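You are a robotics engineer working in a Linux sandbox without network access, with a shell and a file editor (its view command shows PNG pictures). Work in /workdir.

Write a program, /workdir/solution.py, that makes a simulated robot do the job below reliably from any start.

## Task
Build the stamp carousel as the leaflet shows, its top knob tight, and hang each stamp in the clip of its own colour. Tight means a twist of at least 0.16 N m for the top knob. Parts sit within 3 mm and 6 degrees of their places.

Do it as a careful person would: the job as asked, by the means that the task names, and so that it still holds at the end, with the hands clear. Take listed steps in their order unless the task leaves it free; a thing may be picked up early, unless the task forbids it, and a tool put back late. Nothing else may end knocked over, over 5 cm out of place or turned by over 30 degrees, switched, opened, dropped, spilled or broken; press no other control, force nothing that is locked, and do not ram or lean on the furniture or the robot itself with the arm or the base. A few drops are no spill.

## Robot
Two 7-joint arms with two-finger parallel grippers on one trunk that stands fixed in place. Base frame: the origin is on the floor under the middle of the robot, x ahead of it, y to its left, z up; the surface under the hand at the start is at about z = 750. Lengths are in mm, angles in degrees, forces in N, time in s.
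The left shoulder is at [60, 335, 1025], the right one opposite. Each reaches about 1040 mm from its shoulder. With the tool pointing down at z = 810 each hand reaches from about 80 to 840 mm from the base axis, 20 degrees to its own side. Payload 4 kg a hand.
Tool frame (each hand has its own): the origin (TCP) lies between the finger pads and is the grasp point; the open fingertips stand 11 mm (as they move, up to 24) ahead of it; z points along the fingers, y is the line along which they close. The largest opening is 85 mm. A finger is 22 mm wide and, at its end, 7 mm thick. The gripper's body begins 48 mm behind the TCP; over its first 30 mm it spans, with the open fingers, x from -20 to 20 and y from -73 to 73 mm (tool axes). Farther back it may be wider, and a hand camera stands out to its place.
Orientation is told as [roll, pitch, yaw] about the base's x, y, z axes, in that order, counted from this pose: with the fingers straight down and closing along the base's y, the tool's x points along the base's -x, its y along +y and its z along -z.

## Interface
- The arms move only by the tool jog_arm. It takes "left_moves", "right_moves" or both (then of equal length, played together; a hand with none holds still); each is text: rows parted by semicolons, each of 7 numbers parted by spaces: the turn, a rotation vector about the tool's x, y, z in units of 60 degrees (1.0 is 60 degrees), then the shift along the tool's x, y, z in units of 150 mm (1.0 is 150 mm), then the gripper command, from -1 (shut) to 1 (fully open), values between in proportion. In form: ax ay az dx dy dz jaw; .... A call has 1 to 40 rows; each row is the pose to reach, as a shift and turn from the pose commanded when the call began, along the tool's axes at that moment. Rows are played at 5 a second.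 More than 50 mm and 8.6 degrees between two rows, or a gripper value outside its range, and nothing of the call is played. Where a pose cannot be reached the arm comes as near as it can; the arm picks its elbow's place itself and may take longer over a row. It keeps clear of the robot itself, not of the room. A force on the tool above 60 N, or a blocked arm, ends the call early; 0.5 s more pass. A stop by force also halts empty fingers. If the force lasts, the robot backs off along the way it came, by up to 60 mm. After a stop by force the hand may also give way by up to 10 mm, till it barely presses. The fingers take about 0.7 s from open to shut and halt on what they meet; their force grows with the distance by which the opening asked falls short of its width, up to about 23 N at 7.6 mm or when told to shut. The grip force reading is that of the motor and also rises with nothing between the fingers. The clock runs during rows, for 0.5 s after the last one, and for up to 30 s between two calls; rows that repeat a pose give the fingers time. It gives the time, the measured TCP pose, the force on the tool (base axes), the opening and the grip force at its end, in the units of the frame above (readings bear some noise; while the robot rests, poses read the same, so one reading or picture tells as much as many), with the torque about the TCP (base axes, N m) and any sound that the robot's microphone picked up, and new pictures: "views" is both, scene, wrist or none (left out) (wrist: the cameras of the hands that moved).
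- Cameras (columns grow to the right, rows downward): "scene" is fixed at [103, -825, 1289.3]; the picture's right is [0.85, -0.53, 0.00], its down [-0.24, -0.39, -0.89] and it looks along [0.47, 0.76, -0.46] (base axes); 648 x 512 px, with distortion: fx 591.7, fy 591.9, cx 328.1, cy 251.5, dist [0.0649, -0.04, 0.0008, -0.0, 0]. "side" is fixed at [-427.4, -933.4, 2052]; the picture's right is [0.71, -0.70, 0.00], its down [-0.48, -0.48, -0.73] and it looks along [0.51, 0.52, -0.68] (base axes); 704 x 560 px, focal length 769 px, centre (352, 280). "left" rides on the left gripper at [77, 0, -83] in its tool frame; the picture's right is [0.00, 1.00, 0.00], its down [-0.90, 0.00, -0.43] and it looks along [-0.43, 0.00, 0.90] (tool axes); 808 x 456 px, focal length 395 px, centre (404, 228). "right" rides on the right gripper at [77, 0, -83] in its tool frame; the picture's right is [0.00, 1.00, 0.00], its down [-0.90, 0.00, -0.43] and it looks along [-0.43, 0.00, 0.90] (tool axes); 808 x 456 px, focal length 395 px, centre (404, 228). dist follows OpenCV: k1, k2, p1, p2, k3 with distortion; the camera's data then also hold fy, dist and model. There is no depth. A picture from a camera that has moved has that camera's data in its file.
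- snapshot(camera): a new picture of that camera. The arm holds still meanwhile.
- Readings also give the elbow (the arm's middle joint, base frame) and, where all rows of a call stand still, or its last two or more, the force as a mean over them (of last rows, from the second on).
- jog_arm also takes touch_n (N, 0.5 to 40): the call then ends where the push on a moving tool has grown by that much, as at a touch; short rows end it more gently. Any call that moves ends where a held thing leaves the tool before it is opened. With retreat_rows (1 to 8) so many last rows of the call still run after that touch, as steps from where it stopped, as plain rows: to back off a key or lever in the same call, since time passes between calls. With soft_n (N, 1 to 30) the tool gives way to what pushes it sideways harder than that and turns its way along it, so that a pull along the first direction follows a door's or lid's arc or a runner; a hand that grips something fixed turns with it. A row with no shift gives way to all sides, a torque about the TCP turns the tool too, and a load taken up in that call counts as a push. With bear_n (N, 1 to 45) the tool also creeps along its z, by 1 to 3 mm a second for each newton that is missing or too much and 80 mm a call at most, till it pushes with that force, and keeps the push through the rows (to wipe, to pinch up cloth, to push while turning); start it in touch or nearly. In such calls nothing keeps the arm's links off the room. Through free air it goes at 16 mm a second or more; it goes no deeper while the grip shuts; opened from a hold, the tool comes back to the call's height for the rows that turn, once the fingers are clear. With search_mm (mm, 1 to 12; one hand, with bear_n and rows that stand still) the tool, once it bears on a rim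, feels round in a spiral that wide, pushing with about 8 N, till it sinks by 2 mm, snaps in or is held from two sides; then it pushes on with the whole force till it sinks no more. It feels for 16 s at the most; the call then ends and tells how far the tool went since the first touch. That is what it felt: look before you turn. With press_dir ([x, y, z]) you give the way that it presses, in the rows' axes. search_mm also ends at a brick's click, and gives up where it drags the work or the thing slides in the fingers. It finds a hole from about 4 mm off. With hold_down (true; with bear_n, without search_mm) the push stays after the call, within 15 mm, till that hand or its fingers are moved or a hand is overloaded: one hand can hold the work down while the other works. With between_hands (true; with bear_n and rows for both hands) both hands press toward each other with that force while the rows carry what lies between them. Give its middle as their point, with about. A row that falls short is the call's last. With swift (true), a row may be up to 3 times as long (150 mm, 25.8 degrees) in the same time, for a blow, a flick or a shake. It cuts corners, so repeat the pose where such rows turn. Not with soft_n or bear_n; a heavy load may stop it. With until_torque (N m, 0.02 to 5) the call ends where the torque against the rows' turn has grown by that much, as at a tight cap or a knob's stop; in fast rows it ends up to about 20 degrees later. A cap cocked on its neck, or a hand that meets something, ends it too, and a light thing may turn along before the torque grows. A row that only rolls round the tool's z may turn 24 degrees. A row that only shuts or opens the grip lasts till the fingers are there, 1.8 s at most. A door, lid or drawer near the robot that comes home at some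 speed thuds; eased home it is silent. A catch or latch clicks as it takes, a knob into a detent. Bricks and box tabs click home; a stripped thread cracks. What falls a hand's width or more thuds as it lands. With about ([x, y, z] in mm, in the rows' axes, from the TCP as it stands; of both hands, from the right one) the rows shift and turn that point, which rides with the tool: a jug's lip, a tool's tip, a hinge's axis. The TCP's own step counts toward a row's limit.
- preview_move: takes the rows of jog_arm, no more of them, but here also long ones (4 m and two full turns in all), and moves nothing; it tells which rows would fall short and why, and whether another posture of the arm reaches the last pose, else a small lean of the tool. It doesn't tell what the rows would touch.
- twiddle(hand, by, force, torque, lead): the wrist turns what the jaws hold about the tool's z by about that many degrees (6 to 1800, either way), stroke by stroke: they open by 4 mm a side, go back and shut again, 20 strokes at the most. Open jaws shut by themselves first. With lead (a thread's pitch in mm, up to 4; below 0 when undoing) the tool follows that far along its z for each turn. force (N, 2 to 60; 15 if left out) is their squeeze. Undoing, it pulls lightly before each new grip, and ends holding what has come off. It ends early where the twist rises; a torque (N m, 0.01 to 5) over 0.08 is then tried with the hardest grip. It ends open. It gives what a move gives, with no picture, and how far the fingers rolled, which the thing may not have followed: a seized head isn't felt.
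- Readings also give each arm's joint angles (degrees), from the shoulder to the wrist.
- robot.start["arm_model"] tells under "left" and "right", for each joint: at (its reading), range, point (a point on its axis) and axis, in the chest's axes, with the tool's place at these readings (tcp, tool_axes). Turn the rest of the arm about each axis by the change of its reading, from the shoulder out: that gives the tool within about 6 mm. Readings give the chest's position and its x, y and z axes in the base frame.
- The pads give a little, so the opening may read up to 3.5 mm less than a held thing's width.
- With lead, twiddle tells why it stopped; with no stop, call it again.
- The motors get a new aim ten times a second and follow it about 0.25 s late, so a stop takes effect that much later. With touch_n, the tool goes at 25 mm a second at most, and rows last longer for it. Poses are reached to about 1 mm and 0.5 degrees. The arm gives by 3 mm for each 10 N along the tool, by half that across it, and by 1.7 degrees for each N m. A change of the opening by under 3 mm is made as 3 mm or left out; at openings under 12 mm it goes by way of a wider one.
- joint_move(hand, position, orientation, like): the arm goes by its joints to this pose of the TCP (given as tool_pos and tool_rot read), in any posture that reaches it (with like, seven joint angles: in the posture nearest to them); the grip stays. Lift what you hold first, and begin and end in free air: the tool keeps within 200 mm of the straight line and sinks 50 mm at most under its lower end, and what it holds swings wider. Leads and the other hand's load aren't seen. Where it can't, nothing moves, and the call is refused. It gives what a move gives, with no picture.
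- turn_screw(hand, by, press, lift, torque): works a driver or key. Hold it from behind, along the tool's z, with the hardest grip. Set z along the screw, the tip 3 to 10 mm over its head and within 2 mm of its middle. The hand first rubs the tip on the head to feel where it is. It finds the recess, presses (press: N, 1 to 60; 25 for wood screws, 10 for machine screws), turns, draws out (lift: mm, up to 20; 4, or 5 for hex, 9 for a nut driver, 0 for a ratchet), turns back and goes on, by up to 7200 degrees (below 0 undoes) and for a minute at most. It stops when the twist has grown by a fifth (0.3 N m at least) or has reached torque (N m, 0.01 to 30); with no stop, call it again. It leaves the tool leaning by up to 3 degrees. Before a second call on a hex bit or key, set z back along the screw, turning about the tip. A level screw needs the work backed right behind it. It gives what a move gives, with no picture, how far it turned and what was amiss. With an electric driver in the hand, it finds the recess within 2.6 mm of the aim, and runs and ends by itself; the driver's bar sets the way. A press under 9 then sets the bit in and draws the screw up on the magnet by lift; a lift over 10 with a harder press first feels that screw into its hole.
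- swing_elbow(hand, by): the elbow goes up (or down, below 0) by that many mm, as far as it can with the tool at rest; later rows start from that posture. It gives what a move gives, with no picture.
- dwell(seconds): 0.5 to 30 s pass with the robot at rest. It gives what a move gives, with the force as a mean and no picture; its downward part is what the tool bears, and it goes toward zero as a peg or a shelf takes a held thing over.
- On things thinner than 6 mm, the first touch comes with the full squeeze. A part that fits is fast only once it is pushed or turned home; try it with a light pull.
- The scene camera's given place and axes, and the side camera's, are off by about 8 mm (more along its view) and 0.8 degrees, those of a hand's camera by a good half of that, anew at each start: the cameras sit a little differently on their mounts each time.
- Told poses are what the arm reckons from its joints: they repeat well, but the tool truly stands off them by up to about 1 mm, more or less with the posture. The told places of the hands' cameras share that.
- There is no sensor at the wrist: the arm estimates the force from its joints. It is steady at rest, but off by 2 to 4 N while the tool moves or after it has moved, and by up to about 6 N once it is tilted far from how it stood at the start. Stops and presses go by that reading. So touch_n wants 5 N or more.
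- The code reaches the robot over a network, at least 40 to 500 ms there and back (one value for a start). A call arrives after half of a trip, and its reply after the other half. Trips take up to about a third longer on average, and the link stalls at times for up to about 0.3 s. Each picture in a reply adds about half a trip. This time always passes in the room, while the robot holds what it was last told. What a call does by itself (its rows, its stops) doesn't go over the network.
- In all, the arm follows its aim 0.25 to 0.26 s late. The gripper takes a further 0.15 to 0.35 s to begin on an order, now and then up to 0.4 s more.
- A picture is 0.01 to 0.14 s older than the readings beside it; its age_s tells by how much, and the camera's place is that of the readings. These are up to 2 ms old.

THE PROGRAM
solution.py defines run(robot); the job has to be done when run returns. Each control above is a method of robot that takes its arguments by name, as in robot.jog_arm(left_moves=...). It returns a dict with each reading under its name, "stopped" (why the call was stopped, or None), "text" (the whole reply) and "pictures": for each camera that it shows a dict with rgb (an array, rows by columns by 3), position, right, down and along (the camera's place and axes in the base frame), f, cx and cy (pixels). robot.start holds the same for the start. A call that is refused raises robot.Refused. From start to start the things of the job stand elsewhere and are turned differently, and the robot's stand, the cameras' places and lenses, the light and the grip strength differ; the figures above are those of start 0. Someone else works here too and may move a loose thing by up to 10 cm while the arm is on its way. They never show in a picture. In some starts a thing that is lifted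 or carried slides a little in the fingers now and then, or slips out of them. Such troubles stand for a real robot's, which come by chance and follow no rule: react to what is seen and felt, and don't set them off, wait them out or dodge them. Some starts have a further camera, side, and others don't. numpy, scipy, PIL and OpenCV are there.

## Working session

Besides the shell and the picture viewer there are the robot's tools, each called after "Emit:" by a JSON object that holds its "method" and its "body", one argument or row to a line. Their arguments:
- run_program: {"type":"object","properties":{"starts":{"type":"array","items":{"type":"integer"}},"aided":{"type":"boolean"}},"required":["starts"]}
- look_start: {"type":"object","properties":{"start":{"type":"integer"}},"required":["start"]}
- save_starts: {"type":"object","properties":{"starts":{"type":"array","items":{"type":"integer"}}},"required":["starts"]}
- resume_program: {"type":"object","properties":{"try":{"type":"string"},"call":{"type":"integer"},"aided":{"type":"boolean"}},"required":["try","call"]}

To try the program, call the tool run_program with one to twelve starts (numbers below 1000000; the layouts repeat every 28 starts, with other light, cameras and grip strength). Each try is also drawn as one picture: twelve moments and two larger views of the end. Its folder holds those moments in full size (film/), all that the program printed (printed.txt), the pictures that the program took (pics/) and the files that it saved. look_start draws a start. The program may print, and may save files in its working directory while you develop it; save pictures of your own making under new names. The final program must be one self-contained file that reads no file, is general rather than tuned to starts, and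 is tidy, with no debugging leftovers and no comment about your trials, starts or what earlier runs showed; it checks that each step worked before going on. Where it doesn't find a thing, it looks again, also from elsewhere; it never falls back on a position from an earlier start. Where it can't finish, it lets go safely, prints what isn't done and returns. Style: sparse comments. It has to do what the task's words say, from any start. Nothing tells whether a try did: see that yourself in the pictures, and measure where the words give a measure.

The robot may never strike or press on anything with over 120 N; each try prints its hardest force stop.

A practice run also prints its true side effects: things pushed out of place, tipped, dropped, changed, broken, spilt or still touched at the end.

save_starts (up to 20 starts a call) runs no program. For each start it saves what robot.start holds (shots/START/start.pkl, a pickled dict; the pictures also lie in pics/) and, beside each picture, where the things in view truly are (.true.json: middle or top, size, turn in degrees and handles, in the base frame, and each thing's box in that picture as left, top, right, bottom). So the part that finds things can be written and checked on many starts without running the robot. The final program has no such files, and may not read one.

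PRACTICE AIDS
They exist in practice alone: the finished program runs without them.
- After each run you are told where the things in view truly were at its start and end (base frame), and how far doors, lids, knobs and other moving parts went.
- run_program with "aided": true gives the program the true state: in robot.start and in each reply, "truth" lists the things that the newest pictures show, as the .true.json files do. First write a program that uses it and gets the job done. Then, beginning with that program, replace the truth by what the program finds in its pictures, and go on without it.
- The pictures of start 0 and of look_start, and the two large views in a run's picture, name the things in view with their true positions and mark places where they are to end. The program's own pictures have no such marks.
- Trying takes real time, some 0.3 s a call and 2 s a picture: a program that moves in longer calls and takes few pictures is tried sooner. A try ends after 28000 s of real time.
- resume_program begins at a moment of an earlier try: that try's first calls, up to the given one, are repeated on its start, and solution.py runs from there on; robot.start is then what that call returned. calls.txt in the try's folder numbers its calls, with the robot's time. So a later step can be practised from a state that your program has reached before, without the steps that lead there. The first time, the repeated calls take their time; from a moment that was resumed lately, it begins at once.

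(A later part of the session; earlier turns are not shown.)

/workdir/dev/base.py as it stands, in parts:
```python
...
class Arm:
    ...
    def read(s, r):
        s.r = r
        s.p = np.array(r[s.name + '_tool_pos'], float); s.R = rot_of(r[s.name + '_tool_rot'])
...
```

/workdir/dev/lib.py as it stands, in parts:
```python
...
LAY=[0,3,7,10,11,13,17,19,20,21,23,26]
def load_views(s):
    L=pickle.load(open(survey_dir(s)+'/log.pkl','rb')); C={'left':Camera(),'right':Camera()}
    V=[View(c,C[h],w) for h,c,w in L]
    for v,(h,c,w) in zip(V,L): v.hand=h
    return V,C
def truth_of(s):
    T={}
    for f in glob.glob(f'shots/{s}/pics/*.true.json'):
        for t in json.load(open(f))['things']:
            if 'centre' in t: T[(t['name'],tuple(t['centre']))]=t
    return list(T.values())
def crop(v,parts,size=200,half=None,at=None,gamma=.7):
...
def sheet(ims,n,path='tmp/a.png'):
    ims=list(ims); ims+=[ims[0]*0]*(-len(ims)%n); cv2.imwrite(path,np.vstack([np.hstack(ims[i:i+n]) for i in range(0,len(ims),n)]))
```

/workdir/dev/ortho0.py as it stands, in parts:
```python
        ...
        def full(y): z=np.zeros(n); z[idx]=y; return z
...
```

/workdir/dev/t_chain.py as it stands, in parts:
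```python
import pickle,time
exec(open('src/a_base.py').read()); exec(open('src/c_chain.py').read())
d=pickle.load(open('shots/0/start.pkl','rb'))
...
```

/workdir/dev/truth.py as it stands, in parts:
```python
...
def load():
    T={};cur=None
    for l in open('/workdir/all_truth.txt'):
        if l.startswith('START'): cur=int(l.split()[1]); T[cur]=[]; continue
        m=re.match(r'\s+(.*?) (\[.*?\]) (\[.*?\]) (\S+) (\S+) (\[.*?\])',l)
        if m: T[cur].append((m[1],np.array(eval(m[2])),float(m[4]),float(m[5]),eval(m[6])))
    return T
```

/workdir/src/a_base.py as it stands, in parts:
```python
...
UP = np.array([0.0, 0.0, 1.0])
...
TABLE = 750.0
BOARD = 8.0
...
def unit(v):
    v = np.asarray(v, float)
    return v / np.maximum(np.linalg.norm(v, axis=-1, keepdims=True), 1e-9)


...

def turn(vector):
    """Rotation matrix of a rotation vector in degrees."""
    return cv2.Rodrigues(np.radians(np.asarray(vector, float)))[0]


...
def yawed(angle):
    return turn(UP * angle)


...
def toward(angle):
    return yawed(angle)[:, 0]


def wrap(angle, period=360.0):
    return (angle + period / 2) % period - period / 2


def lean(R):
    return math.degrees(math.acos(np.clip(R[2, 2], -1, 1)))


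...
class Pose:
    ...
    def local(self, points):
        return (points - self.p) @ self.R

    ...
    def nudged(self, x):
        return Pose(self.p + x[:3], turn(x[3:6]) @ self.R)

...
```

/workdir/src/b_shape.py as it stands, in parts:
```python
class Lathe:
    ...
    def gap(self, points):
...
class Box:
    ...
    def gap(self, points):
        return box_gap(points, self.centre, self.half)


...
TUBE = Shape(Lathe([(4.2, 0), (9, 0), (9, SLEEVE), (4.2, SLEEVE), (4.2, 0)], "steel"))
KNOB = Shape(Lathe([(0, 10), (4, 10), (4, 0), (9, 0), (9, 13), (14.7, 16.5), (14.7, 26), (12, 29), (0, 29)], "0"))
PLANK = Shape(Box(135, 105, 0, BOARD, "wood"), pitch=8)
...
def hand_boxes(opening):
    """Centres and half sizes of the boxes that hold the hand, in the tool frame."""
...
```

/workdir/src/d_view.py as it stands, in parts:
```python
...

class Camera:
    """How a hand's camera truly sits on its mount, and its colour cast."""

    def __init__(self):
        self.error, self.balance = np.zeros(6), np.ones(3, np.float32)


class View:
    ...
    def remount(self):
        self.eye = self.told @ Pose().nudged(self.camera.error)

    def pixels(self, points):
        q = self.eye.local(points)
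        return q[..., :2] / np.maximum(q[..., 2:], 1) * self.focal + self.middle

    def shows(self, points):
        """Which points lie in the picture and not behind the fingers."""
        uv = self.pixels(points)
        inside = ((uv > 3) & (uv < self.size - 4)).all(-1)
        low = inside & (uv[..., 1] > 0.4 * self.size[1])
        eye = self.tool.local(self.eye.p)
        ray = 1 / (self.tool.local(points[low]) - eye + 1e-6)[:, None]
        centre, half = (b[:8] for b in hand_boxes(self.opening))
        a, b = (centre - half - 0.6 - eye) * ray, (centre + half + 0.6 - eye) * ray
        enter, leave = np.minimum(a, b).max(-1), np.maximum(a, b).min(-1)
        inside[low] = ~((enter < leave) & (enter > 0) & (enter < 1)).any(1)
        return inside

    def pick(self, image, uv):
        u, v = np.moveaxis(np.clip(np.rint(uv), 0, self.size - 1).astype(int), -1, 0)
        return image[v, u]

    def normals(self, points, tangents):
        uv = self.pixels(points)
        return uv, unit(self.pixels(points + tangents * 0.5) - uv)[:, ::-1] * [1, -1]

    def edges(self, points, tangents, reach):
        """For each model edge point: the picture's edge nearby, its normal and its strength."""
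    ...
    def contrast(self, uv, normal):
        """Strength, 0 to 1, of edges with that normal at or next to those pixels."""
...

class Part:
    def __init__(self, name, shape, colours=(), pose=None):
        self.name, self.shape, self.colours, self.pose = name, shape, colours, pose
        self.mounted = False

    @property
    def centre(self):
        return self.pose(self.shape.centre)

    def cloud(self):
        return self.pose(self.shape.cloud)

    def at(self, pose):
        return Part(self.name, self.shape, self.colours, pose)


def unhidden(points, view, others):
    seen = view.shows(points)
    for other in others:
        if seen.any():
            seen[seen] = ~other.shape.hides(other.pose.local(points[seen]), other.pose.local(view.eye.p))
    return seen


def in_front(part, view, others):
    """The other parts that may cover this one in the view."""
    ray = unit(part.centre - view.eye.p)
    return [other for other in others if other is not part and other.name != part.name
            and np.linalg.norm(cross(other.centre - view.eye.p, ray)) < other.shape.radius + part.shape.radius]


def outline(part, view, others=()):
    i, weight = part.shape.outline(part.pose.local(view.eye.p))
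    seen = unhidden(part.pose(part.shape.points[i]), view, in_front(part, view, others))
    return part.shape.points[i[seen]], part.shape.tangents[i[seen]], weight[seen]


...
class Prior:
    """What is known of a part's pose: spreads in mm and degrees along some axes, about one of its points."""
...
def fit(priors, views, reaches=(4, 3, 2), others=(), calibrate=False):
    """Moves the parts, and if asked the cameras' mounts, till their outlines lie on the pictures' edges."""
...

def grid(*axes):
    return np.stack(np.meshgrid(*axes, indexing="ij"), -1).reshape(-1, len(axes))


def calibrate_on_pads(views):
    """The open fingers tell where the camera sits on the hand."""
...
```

```bash
cd /workdir; python - <<'E'
s=open('src/d_view.py').read()
a=s.index('    def shows(self'); b=s.index('    def pick(self')
s=s[:a]+'''    def shows(self, points):
        """Which points lie in the picture and not behind the fingers."""
        uv = self.pixels(points)
        inside = ((uv > 3) & (uv < self.size - 4)).all(-1)
        seen = inside & (self.pick(self.free, uv) > 0)
        near = inside & ~seen & (self.tool.local(points)[..., 2] < 30)
        if near.any():
            eye = self.tool.local(self.eye.p)
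            ray = 1 / (self.tool.local(points[near]) - eye + 1e-6)[:, None]
            centre, half = (b[:8] for b in hand_boxes(self.opening))
            a, b = (centre - half - 0.6 - eye) * ray, (centre + half + 0.6 - eye) * ray
            enter, leave = np.minimum(a, b).max(-1), np.maximum(a, b).min(-1)
            seen[near] = ~((enter < leave) & (enter > 0) & (enter < 1)).any(1)
        return seen

'''+s[b:]
s=s.replace('''        self.eye = self.told @ Pose().nudged(self.camera.error)
''','''        self.eye = self.told @ Pose().nudged(self.camera.error)
        self.free = np.ones(self.rgb.shape[:2], np.uint8)
        for centre, half in list(zip(*hand_boxes(self.opening)))[:8]:
            corners = self.pixels(self.tool(centre + (half + 0.8) * CORNERS))
            cv2.fillConvexPoly(self.free, cv2.convexHull(np.rint(corners).astype(np.int32)), 0)
''')
s=s.replace('''self.error, self.balance = np.zeros(6), np.ones(3, np.float32)''','''self.error, self.grey = np.zeros(6), np.full(3, 120, np.float32)''')
s=s.replace('''

def grid(*axes):
    return np.stack(np.meshgrid(*axes, indexing="ij"), -1).reshape(-1, len(axes))
''','')
s=s.replace('''

class Part:''','''
    def paint(self, name):
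        """How like that paint each pixel is, 0 to 1."""
        if "hsv" not in self.maps:
            self.maps["hsv"] = cv2.cvtColor(self.image / self.camera.grey, cv2.COLOR_RGB2HSV)
        if name not in self.maps:
            hue, saturation, value = np.moveaxis(self.maps["hsv"], -1, 0)
            tone, spread, pale, deep, dark, bright = PAINTS[name]
            like = np.exp(-0.5 * (wrap(hue - tone) / spread) ** 2)
            for inside in (saturation - pale, deep - saturation, 0.4 * (value - dark), 0.4 * (bright - value)):
                like *= np.clip(inside / 0.1 + 0.5, 0, 1)
            self.maps[name] = (like * 255).astype(np.uint8)
        return self.maps[name]


class Part:''')
s=s.replace('''

class Camera:''','''
CORNERS = grid((-1, 1), (-1, 1), (-1, 1))
# Hue and its spread, least and most saturation, least and most brightness against the table's grey.
PAINTS = {
    "red": (1, 7, 0.42, 2, 0.35, 9), "yellow": (45, 5, 0.56, 2, 0.35, 9), "green": (131, 14, 0.3, 2, 0.25, 9),
    "blue": (224, 10, 0.34, 2, 0.3, 9), "pink": (337, 9, 0.24, 0.7, 0.5, 9), "orange": (23, 5, 0.55, 2, 0.7, 9),
    "teal": (179, 12, 0.32, 2, 0.35, 9), "purple": (270, 13, 0.28, 2, 0.35, 9), "brass": (40, 7, 0.55, 2, 0.2, 9),
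    "wood": (29, 8, 0.2, 0.66, 0.2, 9), "black": (0, 999, -1, 0.3, -1, 0.7), "table": (0, 999, -1, 0.1, 0.45, 1.6),
    "cloth": (50, 30, 0.06, 0.22, 1.0, 9),
}


class Camera:''')
open('src/d_view.py','w').write(s)
s=open('src/a_base.py').read()
s=s.replace('''def turn(vector):''','''def grid(*axes):
    return np.stack(np.meshgrid(*axes, indexing="ij"), -1).reshape(-1, len(axes))


def turn(vector):''')
open('src/a_base.py','w').write(s)
E
cat > src/e_find.py <<'E'


class Plan:
    """Pictures laid flat on a level plane over the table, 2 mm a cell."""

    corner, cell, cells = np.array([100.0, -720.0]), 2.0, (390, 700)

    def __init__(self, views):
        self.views = views

    def layers(self, images, height):
        ends = np.float32([[0, 0], [9, 0], [9, 9], [0, 9]])
        for view, image in zip(self.views, images):
            below = (view.eye.p[:2] - self.corner) / self.cell + ends
            pixels = view.eye.local(np.c_[self.corner + self.cell * below, np.full(4, height)])
            frame = np.array([[view.focal, 0, view.middle[0]], [0, view.focal, view.middle[1]], [0, 0, 1]])
            H = np.linalg.lstsq(np.c_[below[:, ::-1], np.ones(4)], pixels @ frame.T, rcond=None)[0].T
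            flat, seen = (cv2.warpPerspective(m, H, self.cells[::-1], flags=cv2.INTER_LINEAR | cv2.WARP_INVERSE_MAP)
                          for m in (image, view.free))
            depth = np.add.outer(H[2, 1] * np.arange(self.cells[0]), H[2, 0] * np.arange(self.cells[1])) + H[2, 2]
            yield flat.astype(np.float32), (seen * (depth > 40) * np.clip((620 - depth) / 250, 0, 1)).astype(np.float32)

    def vote(self, layers):
        total, count = 0, 0.35
        for flat, seen in layers:
            total, count = total + flat * seen, count + seen
        return total / count

    def paint(self, name, height):
        return self.vote(self.layers([view.paint(name) for view in self.views], height)) / 255

    def brightness(self, height):
        return self.layers([view.image[..., 1] for view in self.views], height)

    def dark_spots(self, height, radius, ring):
        """High where a dark disc has a brighter ring all round it."""
        n = round(ring / self.cell)
        kernel = (abs(np.hypot(*np.mgrid[-n:n + 1, -n:n + 1]) - ring / self.cell) < 0.5).astype(np.uint8)
        layers = []
        for flat, seen in self.brightness(height):
            middle = cv2.GaussianBlur(flat, (0, 0), radius / self.cell / 2)
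            like = np.clip(1 - (middle + 8) / (cv2.erode(flat, kernel) + 8), 0, 0.6)
            layers.append((like, cv2.erode(seen, kernel)))
        return self.vote(layers)

    def blur(self, image, width):
        return cv2.GaussianBlur(image, (0, 0), width / self.cell)

    def index(self, points):
        cell = np.clip(np.rint((points[..., :2] - self.corner) / self.cell), 0, np.array(self.cells) - 1).astype(int)
        return cell[..., 0], cell[..., 1]

    def places(self):
        return self.corner + self.cell * np.moveaxis(np.indices(self.cells), 0, -1)

    def peaks(self, stack, count, apart, least):
        """The best cells of a stack of maps: value, layer and place."""
        stack, places, found = np.array(stack), self.places(), []
        best, layer = stack.max(0), stack.argmax(0)
        for _ in range(count):
            i = np.unravel_index(best.argmax(), best.shape)
            if best[i] < least:
                break
            found.append((best[i], layer[i], places[i]))
            best[np.linalg.norm(places - places[i], axis=-1) < apart] = -9
        return found


def balance_colours(views):
    spots = grid(np.arange(300, 640, 6.0), np.arange(-420, 420, 6.0), [TABLE])
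    colours = np.vstack([view.pick(view.image, view.pixels(spots[view.shows(spots)])) for view in views]) + 1
    tint, grey = colours / colours.mean(1, keepdims=True), np.ones(3)
    for spread in (0.16, 0.08, 0.04):
        plain = (abs(tint - grey).max(1) < spread) & (colours.mean(1) > 50)
        grey = np.median(tint[plain], 0)
    views[0].camera.grey = (grey * np.median(colours[plain])).astype(np.float32)
    for view in views:
        view.maps = {key: m for key, m in view.maps.items() if key == "edges"}


def best_views(point, views, count):
    seen = [view for view in views if view.shows(point + 12 * CORNERS).mean() > 0.6]
    return sorted(seen, key=lambda view: np.linalg.norm(view.eye.p - point))[:count]


def paint_groups(part):
    names = {str(k): colour for k, colour in enumerate(part.colours)} | {"wood": "wood", "black": "black"}
    groups = [(colour, np.flatnonzero(part.shape.paints == key)) for key, colour in names.items()]
    return [(colour, i) for colour, i in groups if len(i)]


def likeness(part, view, others=()):
    """How well the view bears out the part's pose, 0 to 1, and how much of the part it can see."""
    points, tangents, weight = outline(part, view, others)
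    whole = part.shape.outline(part.pose.local(view.eye.p))[1].sum()
    if weight.sum() < 0.1 * whole:
        return 0.0, 0.0
    points = part.pose(points)
    uv, normal, strength = view.edges(points, tangents @ part.pose.R.T, 3)
    miss = ((view.pixels(points) - uv) * normal).sum(1) / max(1, 200 / view.eye.local(part.centre)[2])
    scores = [np.average(np.sqrt(strength) * np.exp(-0.5 * miss ** 2), weights=weight)]
    shape, eye, tints = part.shape, part.pose.local(view.eye.p), []
    for colour, i in paint_groups(part):
        i = i[(shape.normals[i] * unit(eye - shape.skin[i])).sum(1) > 0.3]
        i = i[::len(i) // 60 + 1]
        points = part.pose(shape.skin[i])
        points = points[unhidden(points, view, [part] + in_front(part, view, others))]
        if len(points) > 3:
            tints.append((view.pick(view.paint(colour), view.pixels(points)).mean() / 255, 0.3 if colour == "wood" else 1))
    if tints:
        scores.append(np.average([t for t, _ in tints], weights=[w for _, w in tints]))
    return float(np.prod(scores) ** (1 / len(scores))), weight.sum() / whole


def agreement(part, views, others=()):
    score, share = np.array([likeness(part, view, others) for view in views] + [(0, 0.1)]).T
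    return score @ share / share.sum()


def rough_scores(part, places, turns, views, edges):
    """Quick scores of many poses at once, by colours or by edges."""
    shape, total = part.shape, 0
    for view in views:
        eye = np.einsum("nij,ni->nj", turns, view.eye.p - places)
        ray = unit(eye - shape.centre)

        def placed(points):
            return places[:, None] + points @ turns.transpose(0, 2, 1)

        if edges:
            i = np.random.default_rng(0).permutation(len(shape.points))[:700]
            a, b = ray @ shape.face1[i].T, ray @ shape.face2[i].T
            pose, j = np.nonzero(np.where(shape.sharp[i], np.maximum(a, b) > 0, abs(a + b) < 0.25))
            R, i = turns[pose], i[j]
            points = places[pose] + np.einsum("nij,nj->ni", R, shape.points[i])
            uv, normal = view.normals(points, np.einsum("nij,nj->ni", R, shape.tangents[i]))
            like = view.contrast(uv, normal) * view.pick(view.free, uv)
            total += np.bincount(pose, like * shape.length[i], len(places)) / np.bincount(pose, shape.length[i], len(places))
        groups = paint_groups(part)
        for colour, i in groups:
            i = np.random.default_rng(0).permutation(i)[:120 // len(groups)]
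            facing = np.clip(ray @ shape.normals[i].T, 0.01, 0.5)
            like = view.pick(view.paint(colour), view.pixels(placed(shape.skin[i]))) / 255
            total += (like * facing).sum(1) / facing.sum(1) / len(groups)
    return total


def lowest(shape, turns):
    return (turns[:, 2] @ shape.cloud[::3].T).min(1)


def search(part, anchor, spots, turns, views, others, tries=5):
    """Tries the part with its anchor at each spot and in each turn. Gives the best score and pose."""
    low = np.tile(lowest(part.shape, turns), len(spots))
    places = (spots[:, None] - turns @ anchor).reshape(-1, 3)
    turns = np.tile(turns, (len(spots), 1, 1))
    keep = np.flatnonzero(abs(places[:, 2] + low - TABLE - 5) < 11)
    if not len(keep) or not views:
        return 0.0, None
    if len(keep) > 900:
        keep = keep[np.argsort(-rough_scores(part, places[keep], turns[keep], views[:3], False))[:900]]
    keep = keep[np.argsort(-rough_scores(part, places[keep], turns[keep], views[:4], True))]
    tried, results = [], []
    for k in keep:
        trial = part.at(Pose(places[k], turns[k]))
        if all(difference(trial, pose) > 7 for pose in tried):
            tried.append(trial.pose)
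            fit([Prior(trial, [5, 5, 4, 10, 10, 10])], views, (5, 4, 3, 2), others)
            sunk = max(0, TABLE - 2 - trial.cloud()[:, 2].min())
            results.append((agreement(trial, views, others) - 0.03 * sunk, trial.pose))
            if len(tried) == tries:
                break
    return max(results, key=lambda result: result[0])


def difference(part, pose):
    """How far the part's surface stands out of its shape at another pose."""
    return part.shape.gap(pose.local(part.pose(part.shape.cloud[::9]))).max()


def attitudes(leans, spins, step=12):
    """Turns whose axis leans by those angles, all round, with each of the spins about it."""
    turns = []
    for angle in leans:
        ways = max(1, round(360 * math.sin(math.radians(angle)) / step))
        turns += [turn(angle * toward(360 * k / ways)) @ yawed(spin + 360 * k / ways) for k in range(ways) for spin in spins]
    return np.array(turns)


def around(place, heights, reach=3.0):
    return np.r_[place, 0] + grid((-reach, 0, reach), (-reach, 0, reach), heights)


def stamp_guesses(part, plan):
    shape = part.shape
    anchor = UP * (shape.head + shape.height) / 2
    heights = TABLE + np.array([12, 20, 28, anchor[2] - 8, anchor[2], anchor[2] + BOARD])
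    half = 180 if shape is LARGE_STAMP else 90
    turns = np.vstack([attitudes((0, 9, 18), range(0, half, 10), 9), attitudes((32, 46, 60), range(0, half, 30), 14),
                       attitudes((76, 88, 100, 112), range(0, half, 45), 8), attitudes((180,), range(0, half, 10))])
    votes = [plan.blur(plan.paint(part.colours[0], height), 6) for height in heights]
    for _, k, place in plan.peaks(votes, 3, 25, 0.2):
        yield anchor, around(place, heights[k] + np.array([-4, 2]), 2.5), turns


def knob_guesses(part, plan):
    heights = TABLE + np.array([8, 15, 22, 30])
    votes = [plan.blur(plan.paint("brass", height), 7) for height in heights]
    turns = attitudes((0, 15, 55, 70, 85, 165, 180), (0,), 15)
    for _, k, place in plan.peaks(votes, 4, 30, 0.25):
        yield KNOB.centre, around(place, TABLE + np.array([14.5, 18.5, 22.5])), turns


def wheel_guesses(part, plan):
    clips = [np.minimum(plan.blur(plan.paint(colour, TABLE + 12), 7), 0.2) for colour in part.colours]
    headings, votes = np.arange(0, 360, 8), []
    for angle in headings:
        shifts = [np.rint(-part.shape.reach * toward(angle + 90 * k)[:2] / plan.cell).astype(int) for k in range(4)]
        votes.append(sum(np.roll(clip, shift, (0, 1)) for clip, shift in zip(clips, shifts)))
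    for _, k, place in plan.peaks(votes, 2, 30, 0.25):
        turns = np.array([tilt @ yawed(headings[k] + spin) for tilt in (np.eye(3), *(turn(7 * toward(a)) for a in range(0, 360, 45)))
                          for spin in (-6, -3, 0, 3, 6)])
        yield np.zeros(3), around(place, TABLE + np.array([0, 4, 8, 12])), turns


def sleeve_guesses(part, plan):
    heights = TABLE + SLEEVE + np.array([0, BOARD])
    for _, k, place in plan.peaks([plan.dark_spots(height, 3, 6.6) for height in heights], 4, 15, 0.15):
        yield UP * SLEEVE, around(place, heights[k:k + 1], 1.2), attitudes((0, 8), (0,))
    # A lying sleeve shows a bright streak between darker flanks.
    u, v = np.mgrid[-14:15, -14:15] * plan.cell
    headings, streaks = np.arange(0, 180, 10), []
    light = np.log(plan.vote(plan.brightness(TABLE + 17)) + 10)
    steel = 1 - plan.blur(plan.paint("wood", TABLE + 17), 3)
    for angle in headings:
        c, s, _ = toward(angle)
        strips = [np.exp(-0.5 * ((v * c - u * s - off) / 2) ** 2) * (abs(u * c + v * s) < 22) for off in (-8, 0, 8)]
        left, middle, right = (cv2.filter2D(light, -1, strip / strip.sum()) for strip in strips)
        streaks.append((middle - np.maximum(left, right)) * steel)
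    for _, k, place in plan.peaks(streaks, 5, 25, 0.1):
        turns = np.array([yawed(headings[k] + a) @ turn([0, b, 0]) for a in (-7, 0, 7) for b in (81, 90, 99)])
        spots = np.r_[place, 0] + grid(np.arange(-6, 7, 2.0), np.arange(-4, 5, 2.0), TABLE + np.array([9, 13, 17])) @ yawed(headings[k]).T
        yield TUBE.centre, spots, turns


def find_foot(views):
    plan = Plan(views)
    layers = []
    for flat, seen in plan.brightness(TABLE + 9):
        def mean(inner, outer):
            r = np.hypot(*np.mgrid[-38:39, -38:39]) * plan.cell
            kernel = np.float32((r >= inner) & (r < outer))
            share = cv2.filter2D(seen, -1, kernel / kernel.sum())
            return cv2.filter2D(np.log(flat + 10) * seen, -1, kernel / kernel.sum()) / (share + 1e-3), share
        (disc, a), (ring, b) = mean(40, 58), mean(62, 74)
        layers.append((ring - disc, a * b * (np.minimum(a, b) > 0.3)))
    results = [(0.0, None)]
    for _, _, place in plan.peaks([plan.vote(layers)], 4, 60, 0.1):
        foot = Part("foot", FOOT, (), Pose([*place, TABLE]))
        fit([Prior(foot, [8, 8, 1, 0.1, 0.1, 0.1])], views, (8, 5, 3, 2))
        results.append((agreement(foot, views), foot.pose))
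    return max(results, key=lambda result: result[0])


def find_boards(views):
    plan = Plan(views)
    wood = np.minimum(plan.paint("wood", TABLE + BOARD), 0.6)
    headings, votes = np.arange(-30, 31, 3), []
    u, v = np.mgrid[-90:91, -90:91] * plan.cell
    for angle in headings:
        c, s, _ = toward(angle)
        kernel = np.float32((abs(u * c + v * s) < 135) & (abs(v * c - u * s) < 105))
        votes.append(cv2.filter2D(wood, -1, kernel / kernel.sum()))
    return [Part("board", PLANK, (), Pose([*place, TABLE], yawed(headings[k])))
            for _, k, place in plan.peaks(votes, 2, 230, 0.3)]


GUESSES = {LARGE_STAMP: stamp_guesses, SMALL_STAMP: stamp_guesses, KNOB: knob_guesses, TUBE: sleeve_guesses,
           LARGE_WHEEL: wheel_guesses, SMALL_WHEEL: wheel_guesses}


def find(part, views, others, enough=0.62):
    """Looks for a loose part in the views. Gives the best score and pose."""
    best = 0.0, None
    for anchor, spots, turns in GUESSES[part.shape](part, Plan(views)):
        spot = spots.mean(0)
        if any(other.shape.gap(other.pose.local(spot)) < 2 for other in others):
            continue
        score, pose = search(part, anchor, spots, turns, best_views(spot, views, 5), others)
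        if pose is not None and score > best[0] and not overlaps(part.at(pose), others):
            best = score, pose
        if best[0] > enough:
            break
    return best


def overlaps(part, others):
    points = part.cloud()[::3]
    return any((other.shape.gap(other.pose.local(points)) < -1.5).mean() > 0.04 for other in others
               if np.linalg.norm(other.centre - part.centre) < other.shape.radius + part.shape.radius)


LARGE_COLOURS, SMALL_COLOURS = ("red", "yellow", "green", "blue"), ("pink", "orange", "teal", "purple")


def kit():
    return ([Part("large wheel", LARGE_WHEEL, LARGE_COLOURS), Part("small wheel", SMALL_WHEEL, SMALL_COLOURS)]
            + [Part(colour + " stamp", LARGE_STAMP, (colour,)) for colour in LARGE_COLOURS]
            + [Part(colour + " stamp", SMALL_STAMP, (colour,)) for colour in SMALL_COLOURS]
            + [Part("knob", KNOB, ("brass",)), Part("first sleeve", TUBE), Part("second sleeve", TUBE)])
E
cat >> dev/lib.py <<'E'
def match(p,T):
    key={'knob':'knob','first sleeve':'sleeve','second sleeve':'sleeve','large wheel':'large clip','small wheel':'small clip','foot':'foot','board':'board'}.get(p.name,p.name.split()[0]+' hand')
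    c=[t for t in T if key in t['name']]
    if not c: return None
    return min(c,key=lambda t:np.linalg.norm(p.centre-t['centre']))
E
cat > dev/t_find.py <<'E'
exec(open('/workdir/dev/lib.py').read())
out=[]
for s in [int(a) for a in sys.argv[1:]] or LAY:
    V,C=load_views(s); T=truth_of(s); t0=time.time()
    for h in C: W=[v for v in V if v.hand==h]; calibrate_on_pads(W); balance_colours(W)
    sc,pose=find_foot(V); foot=Part('foot',FOOT,(),pose); B=find_boards(V)
    fit([Prior(p,[10,10,.3,.05,.05,5]) for p in [foot]+B],V,(8,5,3,2,2),calibrate=True)
    line='%d %.0fs foot %.2f'%(s,time.time()-t0,sc); known=[foot]; S={}
    for p in kit():
        t1=time.time(); S[p.name],p.pose=find(p,V,known); S[p.name]=(S[p.name],time.time()-t1)
        if p.pose is not None: known.append(p)
        else: line+=' MISSING '+p.name
    fit([Prior(p,[5,5,3,5,5,5]) for p in known[1:]]+[Prior(foot,[5,5,.3,.05,.05,.1])],V,(3,2,2),known,calibrate=True)
    for p in known[1:]:
        t=match(p,T); e=p.centre-t['centre']; l=lean(p.pose.R); dl=l-t['tilt'] if p.shape is not TUBE else abs(wrap(l,180))-abs(wrap(t['tilt'],180))
        bad=np.linalg.norm(e)>2.5 or abs(dl)>4
        line+=' | %s %.2f %.0fs'%(p.name[:3],*S[p.name])+(' BAD %s %.0f'%(e.round(1),dl) if bad else '')
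        if bad: out+=[crop(v,[p],190) for v in (best_views(p.centre,V,4)*4)[:4]]
    print(line,np.mean([p.centre-match(p,T)['centre'] for p in known],0),flush=True)
    pickle.dump(([(p.name,p.pose.p,p.pose.R) for p in known+B],{h:(c.error,c.grey) for h,c in C.items()}),open(f'tmp/found{s}.pkl','wb'))
if out: sheet(out,8,'tmp/a%d.png'%s)
E
export OMP_NUM_THREADS=1; (python dev/t_find.py 0 3 7 &  python dev/t_find.py 10 11 13; wait) 2>&1 | tail -30
```

```text
0 3s foot 0.77 | lar 0.79 2s | sma 0.76 2s | red 0.77 1s | yel 0.76 1s | gre 0.62 1s | blu 0.49 1s BAD [-11.5   7.1   4.5] 42 | pin 0.84 1s | ora 0.68 1s | tea 0.68 1s | pur 0.40 1s BAD [  5.2 -15.6  10.3] 71 | kno 0.73 1s | fir 0.86 0s | sec 0.87 0s [ 0.32 -0.86  0.87]
10 3s foot 0.59 | lar 0.78 2s | sma 0.75 2s | red 0.79 1s | yel 0.81 1s | gre 0.55 2s | blu 0.81 1s | pin 0.40 2s BAD [ 9.  -0.1  1.6] 33 | ora 0.37 2s BAD [-11.3  -6.5  -8. ] 42 | tea 0.70 1s | pur 0.40 1s BAD [14.1  0.4  4. ] 59 | kno 0.75 1s | fir 0.78 0s | sec 0.78 0s [ 0.29 -0.76 -0.56]
3 3s foot 0.61 | lar 0.79 2s | sma 0.77 2s | red 0.73 1s | yel 0.78 1s | gre 0.44 2s BAD [-9.5  2.3  1.3] 25 | blu 0.80 1s | pin 0.44 1s BAD [-4.2 -8.4  1.7] 36 | ora 0.46 1s BAD [-2.   4.9  0.2] 13 | tea 0.84 1s | pur 0.49 1s BAD [-3.9  4.1  0.8] 12 | kno 0.78 1s | fir 0.88 0s | sec 0.88 0s [-1.82  1.15 -0.08]
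11 3s foot 0.76 | lar 0.78 2s | sma 0.77 2s | red 0.77 1s | yel 0.80 1s | gre 0.72 1s | blu 0.67 1s | pin 0.87 1s | ora 0.72 1s | tea 0.71 1s | pur 0.37 1s BAD [  0.5 -17.8   2.9] 78 | kno 0.77 1s | fir 0.87 0s | sec 0.87 0s [ 0.33 -1.5   0.76]
13 3s foot 0.47 | lar 0.79 2s | sma 0.76 2s | red 0.72 1s | yel 0.74 1s | gre 0.72 1s | blu 0.73 1s | pin 0.71 1s | ora 0.35 1s BAD [ 9.8  4.5 -4. ] 40 | tea 0.65 1s | pur 0.63 1s | kno 0.73 1s | fir 0.83 0s | sec 0.83 0s [ 0.34  0.75 -0.96]
7 3s foot 0.52 | lar 0.74 2s | sma 0.33 3s BAD [-4.6 -3.1  0.5] 7 | red 0.77 1s | yel 0.84 1s | gre 0.72 1s | blu 0.75 1s | pin 0.42 2s BAD [ 9.6  0.1 -0.3] 30 | ora 0.40 2s BAD [-11.9   3.1  -8.9] 53 | tea 0.67 1s | pur 0.64 1s | kno 0.77 1s | fir 0.87 0s | sec 0.87 0s [-0.32 -0.27 -1.03]
```

```bash
cd /workdir; python - <<'E'
s=open('src/e_find.py').read()
a=s.index('def stamp_guesses'); b=s.index('def knob_guesses')
s=s[:a]+'''def stamp_guesses(part, plan):
    shape = part.shape
    anchor = UP * (shape.head + shape.height) / 2
    half = 180 if shape is LARGE_STAMP else 90
    turns = np.vstack([attitudes((0, 9, 18), range(0, half, 10), 9), attitudes((32, 46, 60), range(0, half, 30), 14),
                       attitudes((76, 88, 100, 112), range(0, half, 45), 8), attitudes((180,), range(0, half, 10))])
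    filled = [cv2.morphologyEx(view.paint(part.colours[0]), cv2.MORPH_CLOSE, disc(9)) for view in plan.views]
    peaks = []
    for heights in TABLE + np.array([[12, 20, 28], anchor[2] + np.array([-4, 2, 8])]):
        votes = [plan.blur(plan.vote(plan.layers(filled, height)) / 255, 7) for height in heights]
        peaks += [(vote, heights[k], place) for vote, k, place in plan.peaks(votes, 3, 20, 0.2)]
    for _, height, place in sorted(peaks, key=lambda peak: -peak[0]):
        yield anchor, around(place, height + np.array([-3, 3]), 2.5), turns


def disc(radius):
    return cv2.getStructuringElement(cv2.MORPH_ELLIPSE, (2 * radius + 1,) * 2)


'''+s[b:]
s=s.replace("(disc, a), (ring, b) = mean","(middle, a), (ring, b) = mean").replace("ring - disc, a","ring - middle, a")
open('src/e_find.py','w').write(s)
E
rm -f tmp/a?*.png; export OMP_NUM_THREADS=1; (python dev/t_find.py 0 3 7 17 19 20 &  python dev/t_find.py 10 11 13 21 23 26; wait) 2>&1 | sed 's/ [0-9]s//g' | tail -30; ls tmp/a*.png
```

```text
0 foot 0.77 | lar 0.79 | sma 0.76 | red 0.77 | yel 0.76 | gre 0.62 | blu 0.49 BAD [-11.5   7.3   4.6] 42 | pin 0.84 | ora 0.69 | tea 0.69 | pur 0.65 | kno 0.73 | fir 0.86 | sec 0.87 [0.03 0.27 0.15]
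10 foot 0.59 | lar 0.78 | sma 0.75 | red 0.78 | yel 0.81 | gre 0.59 | blu 0.81 | pin 0.66 | ora 0.50 BAD [-0.4  4.4  0.9] 15 | tea 0.71 | pur 0.69 | kno 0.75 | fir 0.78 | sec 0.78 [-0.75 -0.04 -0.35]
11 foot 0.76 | lar 0.78 | sma 0.77 | red 0.77 | yel 0.80 | gre 0.72 | blu 0.75 | pin 0.87 | ora 0.59 | tea 0.71 | pur 0.69 | kno 0.77 | fir 0.87 | sec 0.87 [ 0.2  -0.24  0.61]
3 foot 0.61 | lar 0.79 | sma 0.77 | red 0.74 | yel 0.78 | gre 0.44 BAD [-9.8  4.   1.6] 26 | blu 0.80 | pin 0.52 BAD [-3.1  0.2  0. ] 8 | ora 0.51 BAD [1.2 5.4 0.9] 15 | tea 0.84 | pur 0.64 | kno 0.78 | fir 0.88 | sec 0.88 [-1.35  1.77 -0.13]
13 foot 0.47 | lar 0.79 | sma 0.76 | red 0.72 | yel 0.74 | gre 0.72 | blu 0.72 | pin 0.70 | ora 0.51 BAD [-0.6 -5.6  1.1] 16 | tea 0.65 | pur 0.65 | kno 0.73 | fir 0.83 | sec 0.83 [-0.4   0.03 -0.56]
7 foot 0.52 | lar 0.74 | sma 0.33 BAD [-4.6 -3.1  0.6] 7 | red 0.76 | yel 0.84 | gre 0.72 | blu 0.75 | pin 0.40 BAD [-4.1  9.8  3.2] 42 | ora 0.63 | tea 0.67 | pur 0.68 | kno 0.77 | fir 0.87 | sec 0.87 [-0.4   0.16 -0.13]
21 foot 0.68 | lar 0.78 | sma 0.76 | red 0.77 | yel 0.69 | gre 0.65 | blu 0.79 | pin 0.61 | ora 0.66 | tea 0.64 | pur 0.40 BAD [-4.1  9.4  3.1] 31 | kno 0.73 | fir 0.80 | sec 0.80 [-1.38  1.08  0.03]
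17 foot 0.57 | lar 0.79 | sma 0.65 | red 0.58 | yel 0.75 | gre 0.71 | blu 0.78 | pin 0.66 | ora 0.66 | tea 0.86 | pur 0.66 | kno 0.76 | fir 0.84 | sec 0.84 [-0.72 -0.   -0.5 ]
23 foot 0.53 | lar 0.45 | sma 0.71 | red 0.78 | yel 0.80 | gre 0.70 | blu 0.71 | pin 0.63 | ora 0.67 | tea 0.69 | pur 0.86 | kno 0.73 | fir 0.87 | sec 0.87 [ 0.78  0.35 -0.13]
19 foot 0.65 | lar 0.77 | sma 0.76 | red 0.71 | yel 0.75 | gre 0.81 | blu 0.51 BAD [-3.   6.1 -0.3] 19 | pin 0.60 BAD [-1.  -3.5  0.3] 7 | ora 0.59 | tea 0.75 | pur 0.48 BAD [-4.3  0.4  0.3] 12 | kno 0.74 BAD [-1.1 -2.4 -0.8] 1 | fir 0.75 | sec 0.75 [-1.16 -0.67 -0.65]
26 foot 0.59 | lar 0.81 | sma 0.76 | red 0.80 | yel 0.79 | gre 0.55 | blu 0.81 | pin 0.46 BAD [-3.6  7.2  3. ] 30 | ora 0.64 | tea 0.74 | pur 0.52 BAD [ 1.  -3.6  0.6] 10 | kno 0.74 | fir 0.82 | sec 0.82 [-0.12 -0.18 -0.52]
20 foot 0.60 | lar 0.78 | sma 0.78 | red 0.69 | yel 0.71 | gre 0.48 BAD [ 4.4  2.1 -0.1] 14 | blu 0.62 BAD [-2.6 -0.1 -1. ] 5 | pin 0.68 | ora 0.82 | tea 0.85 | pur 0.79 | kno 0.76 | fir 0.83 | sec 0.83 [-0.47  0.04 -0.39]
tmp/a.png
tmp/a20.png
tmp/a26.png
```

View /workdir/tmp/a20.png

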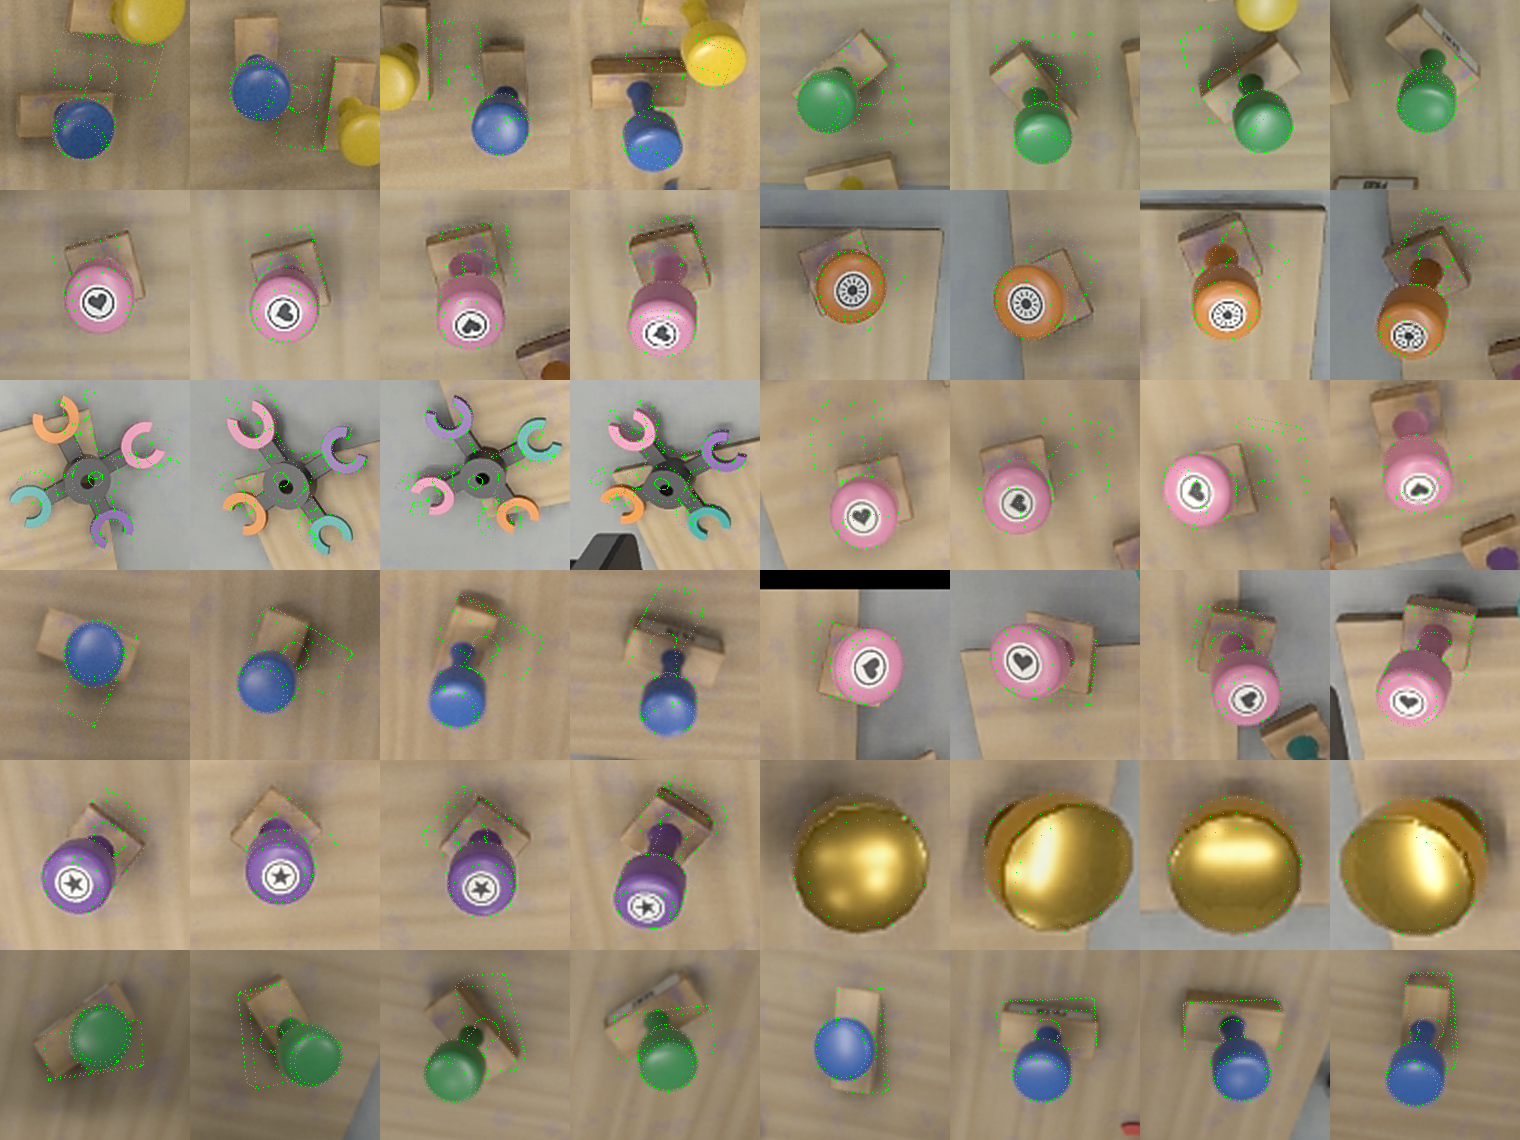

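```bash
cd /workdir; python - <<'E'
s=open('src/e_find.py').read()
a=s.index('def search('); b=s.index('def difference')
s=s[:a]+'''def search(part, anchor, spots, turns, views, others, tries=3):
    """Tries the part with its anchor at each spot and in each turn. Gives the best score and pose."""
    flat = (turns[:, 2, 2] > 0.9999).all()
    low = np.tile(lowest(part.shape, turns), len(spots))
    places = (spots[:, None] - turns @ anchor).reshape(-1, 3)
    turns = np.tile(turns, (len(spots), 1, 1))
    keep = np.flatnonzero(abs(places[:, 2] + low - TABLE - 5) < 11)
    if len(keep) > 700:
        keep = keep[np.argsort(-rough_scores(part, places[keep], turns[keep], views[:3], False))[:700]]
    if len(keep):
        keep = keep[np.argsort(-rough_scores(part, places[keep], turns[keep], views[:4], True))]
    tried, results = [], [(0.0, None)]
    for k in keep:
        trial = part.at(Pose(places[k], turns[k]))
        if all(difference(trial, pose) > 4 for pose in tried):
            tried.append(trial.pose)
            tilt = 0.1 if flat else 10
            fit([Prior(trial, [5, 5, 4, tilt, tilt, 10])], views, (5, 4, 3, 2), others)
            height = trial.cloud()[:, 2].min() - TABLE
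            score = agreement(trial, views, others) - 0.03 * max(0, -2 - height)
            results.append((score + 0.04 * (flat and min(abs(height), abs(height - BOARD)) < 2), trial.pose))
            if len(tried) == tries:
                break
    return max(results, key=lambda result: result[0])


'''+s[b:]
s=s.replace('''    turns = np.vstack([attitudes((0, 9, 18), range(0, half, 10), 9), attitudes((32, 46, 60), range(0, half, 30), 14),
                       attitudes((76, 88, 100, 112), range(0, half, 45), 8), attitudes((180,), range(0, half, 10))])
''','''    standing = [attitudes((0,), range(0, half, 6)), attitudes((10, 18), range(0, half, 12), 7)]
    lying = [attitudes((76, 88, 100), range(0, half, 45), 8), attitudes((32, 46, 60, 112, 180), range(0, half, 30), 14)]
''').replace('''    for heights in TABLE + np.array([[12, 20, 28], anchor[2] + np.array([-4, 2, 8])]):
''','''    for heights, families in ((np.array([12, 20, 28]), lying), (anchor[2] + np.array([0, 4, 8]), standing)):
        heights = heights + TABLE
''').replace('''peaks += [(vote, heights[k], place) for''','''peaks += [(vote, heights[k], place, families) for''').replace('''    for _, height, place in sorted(peaks, key=lambda peak: -peak[0]):
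        yield anchor, around(place, height + np.array([-3, 3]), 2.5), turns
''','''    for _, height, place, families in sorted(peaks, key=lambda peak: -peak[0]):
        yield anchor, around(place, height + np.array([-3, 2]), 2.5), families
''')
s=s.replace('''    turns = attitudes((0, 15, 55, 70, 85, 165, 180), (0,), 15)
''','''    families = [attitudes((0,), (0,)), attitudes((55, 70, 85), (0,), 15), attitudes((15, 165, 180), (0,), 15)]
''').replace("np.array([14.5, 18.5, 22.5])), turns","np.array([14.5, 18.5, 22.5])), families")
a=s.index('        turns = np.array([tilt @ yawed(headings[k] + spin)'); b=s.index('def sleeve_guesses')
s=s[:a]+'''        level = attitudes((0,), headings[k] + np.arange(-8, 9, 4))
        tilted = np.vstack([turn(7 * toward(a)) @ level for a in range(0, 360, 45)])
        steps = np.arange(-7.5, 8, 2.5)
        yield np.zeros(3), np.r_[place, TABLE] + grid(steps, steps, (0, BOARD)), [level, tilted]


'''+s[b:]
s=s.replace("attitudes((0, 8), (0,))","[attitudes((0,), (0,)), attitudes((10,), (0,))]").replace("yield TUBE.centre, spots, turns","yield TUBE.centre, spots, [turns]")
a=s.index('    for anchor, spots, turns in GUESSES'); b=s.index('        if best[0] > enough')
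s=s[:a]+'''    for anchor, spots, families in GUESSES[part.shape](part, Plan(views)):
        spot = spots.mean(0)
        near = best_views(spot, views, 5)
        if not near or any(other.shape.gap(other.pose.local(spot)) < 2 for other in others):
            continue
        for turns in families:
            score, pose = search(part, anchor, spots, turns, near, others)
            if score > best[0] and not overlaps(part.at(pose), others):
                best = score, pose
'''+s[b:]
open('src/e_find.py','w').write(s)
s=open('src/b_shape.py').read()
s=s.replace("(14.7, 26), (12, 29), (0, 29)]","(14.7, 26), (8, 28.2), (0, 29)]")
open('src/b_shape.py','w').write(s)
E
rm -f tmp/a?*.png; export OMP_NUM_THREADS=1; time (python dev/t_find.py 0 3 7 17 19 20 &  python dev/t_find.py 10 11 13 21 23 26; wait) 2>&1 | sed 's/ [0-9]s//g' | tail -30; ls tmp/a*.png
```

```text
10 foot 0.59 | lar 0.82 | sma 0.75 | red 0.78 | yel 0.85 | gre 0.72 | blu 0.81 | pin 0.69 | ora 0.76 | tea 0.75 | pur 0.74 | kno 0.84 | fir 0.81 | sec 0.82 [-0.77 -0.36 -0.41]
0 foot 0.77 | lar 0.79 | sma 0.80 | red 0.81 | yel 0.80 | gre 0.62 | blu 0.75 | pin 0.84 | ora 0.72 | tea 0.72 | pur 0.69 | kno 0.73 | fir 0.90 | sec 0.90 [ 0.92 -0.32 -0.25]
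3 foot 0.61 | lar 0.79 | sma 0.81 | red 0.78 | yel 0.81 | gre 0.70 | blu 0.80 | pin 0.71 | ora 0.69 | tea 0.84 | pur 0.70 | kno 0.86 | fir 0.92 | sec 0.91 [-0.65  1.33 -0.41]
11 foot 0.76 | lar 0.78 | sma 0.81 | red 0.80 | yel 0.80 | gre 0.72 | blu 0.79 | pin 0.87 | ora 0.76 | tea 0.75 | pur 0.74 | kno 0.85 | fir 0.91 | sec 0.91 [ 0.21 -0.27  0.6 ]
7 foot 0.52 | lar 0.78 | sma 0.83 | red 0.76 | yel 0.84 | gre 0.72 | blu 0.74 | pin 0.70 | ora 0.73 | tea 0.71 | pur 0.73 | kno 0.86 | fir 0.90 | sec 0.91 [ 0.33 -0.41 -0.32]
13 foot 0.47 | lar 0.78 | sma 0.80 | red 0.71 | yel 0.78 | gre 0.72 | blu 0.77 | pin 0.74 | ora 0.74 | tea 0.69 | pur 0.67 | kno 0.84 | fir 0.87 | sec 0.87 [-0.41  0.41 -0.67]
21 foot 0.68 | lar 0.78 | sma 0.82 | red 0.81 | yel 0.69 | gre 0.75 | blu 0.79 | pin 0.70 | ora 0.71 | tea 0.69 | pur 0.67 | kno 0.81 | fir 0.84 | sec 0.84 [-1.17  0.44 -0.14]
17 foot 0.57 | lar 0.83 | sma 0.83 | red 0.75 | yel 0.79 | gre 0.71 | blu 0.78 | pin 0.71 | ora 0.70 | tea 0.86 | pur 0.70 | kno 0.84 | fir 0.88 | sec 0.87 [-0.73 -0.02 -0.5 ]
23 foot 0.53 | lar 0.81 | sma 0.75 | red 0.82 | yel 0.80 | gre 0.74 | blu 0.76 | pin 0.67 | ora 0.69 | tea 0.72 | pur 0.86 | kno 0.82 | fir 0.91 | sec 0.91 [ 0.83  0.38 -0.18]
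19 foot 0.65 | lar 0.81 | sma 0.81 | red 0.71 | yel 0.79 | gre 0.81 | blu 0.76 | pin 0.73 | ora 0.72 | tea 0.79 | pur 0.68 | kno 0.85 BAD [-1.1 -2.4 -0.8] 1 | fir 0.79 | sec 0.79 [-0.76 -1.2  -0.78]
26 foot 0.59 | lar 0.81 | sma 0.80 | red 0.84 | yel 0.82 | gre 0.74 | blu 0.81 | pin 0.66 | ora 0.67 | tea 0.76 | pur 0.66 | kno 0.86 | fir 0.86 | sec 0.85 [ 0.08 -0.56 -0.81]
20 foot 0.60 | lar 0.82 | sma 0.82 | red 0.69 | yel 0.70 | gre 0.70 | blu 0.77 | pin 0.72 | ora 0.82 | tea 0.85 | pur 0.79 | kno 0.86 | fir 0.87 | sec 0.87 [-0.66 -0.13 -0.42]
tmp/a.png
tmp/a20.png
real	1m51.542s
user	3m37.847s
sys	0m3.166s
```

```bash
cd /workdir
cat >> dev/lib.py <<'E'
def load_found(s,views=False):
    L,cal=pickle.load(open(f'tmp/found{s}.pkl','rb')); K={p.name:p for p in kit()}; P=[];B=[]
    for n,p,R in L:
        if n=='board': B.append(Part(n,PLANK,(),Pose(p,R)))
        elif n=='foot': P.append(Part(n,FOOT,(),Pose(p,R)))
        else: P.append(K[n].at(Pose(p,R)))
    if not views: return P,B
    V,C=load_views(s)
    for h in C: C[h].error,C[h].grey=cal[h]
    for v in V: v.remount()
    return P,B,V
E
cat > dev/t_mos.py <<'E'
exec(open('/workdir/dev/lib.py').read())
out=[]
for s in LAY:
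    P,B,V=load_found(s,True); pl=Plan(V)
    im=np.dstack([pl.vote(pl.layers([v.image[...,k]/v.camera.grey[k]*140 for v in V],750)) for k in (2,1,0)]).clip(0,255).astype(np.uint8)
    c=pl.blur(pl.paint('cloth',765),6)>.4; im[c&(np.indices(c.shape).sum(0)%6==0)]=(255,0,255)
    xb=np.mean([b.pose.p[0] for b in B])+215; yb=max(b.pose.p[1] for b in B)+290
    i,j=pl.index(np.array([xb,yb])); im[i]=(0,0,255); im[:,j]=(0,0,255)
    out.append(cv2.resize(im[::-1,::-1],None,fx=.75,fy=.75,interpolation=cv2.INTER_AREA))
sheet(out,3)
E
python dev/t_mos.py
```

```text
(no output)
```

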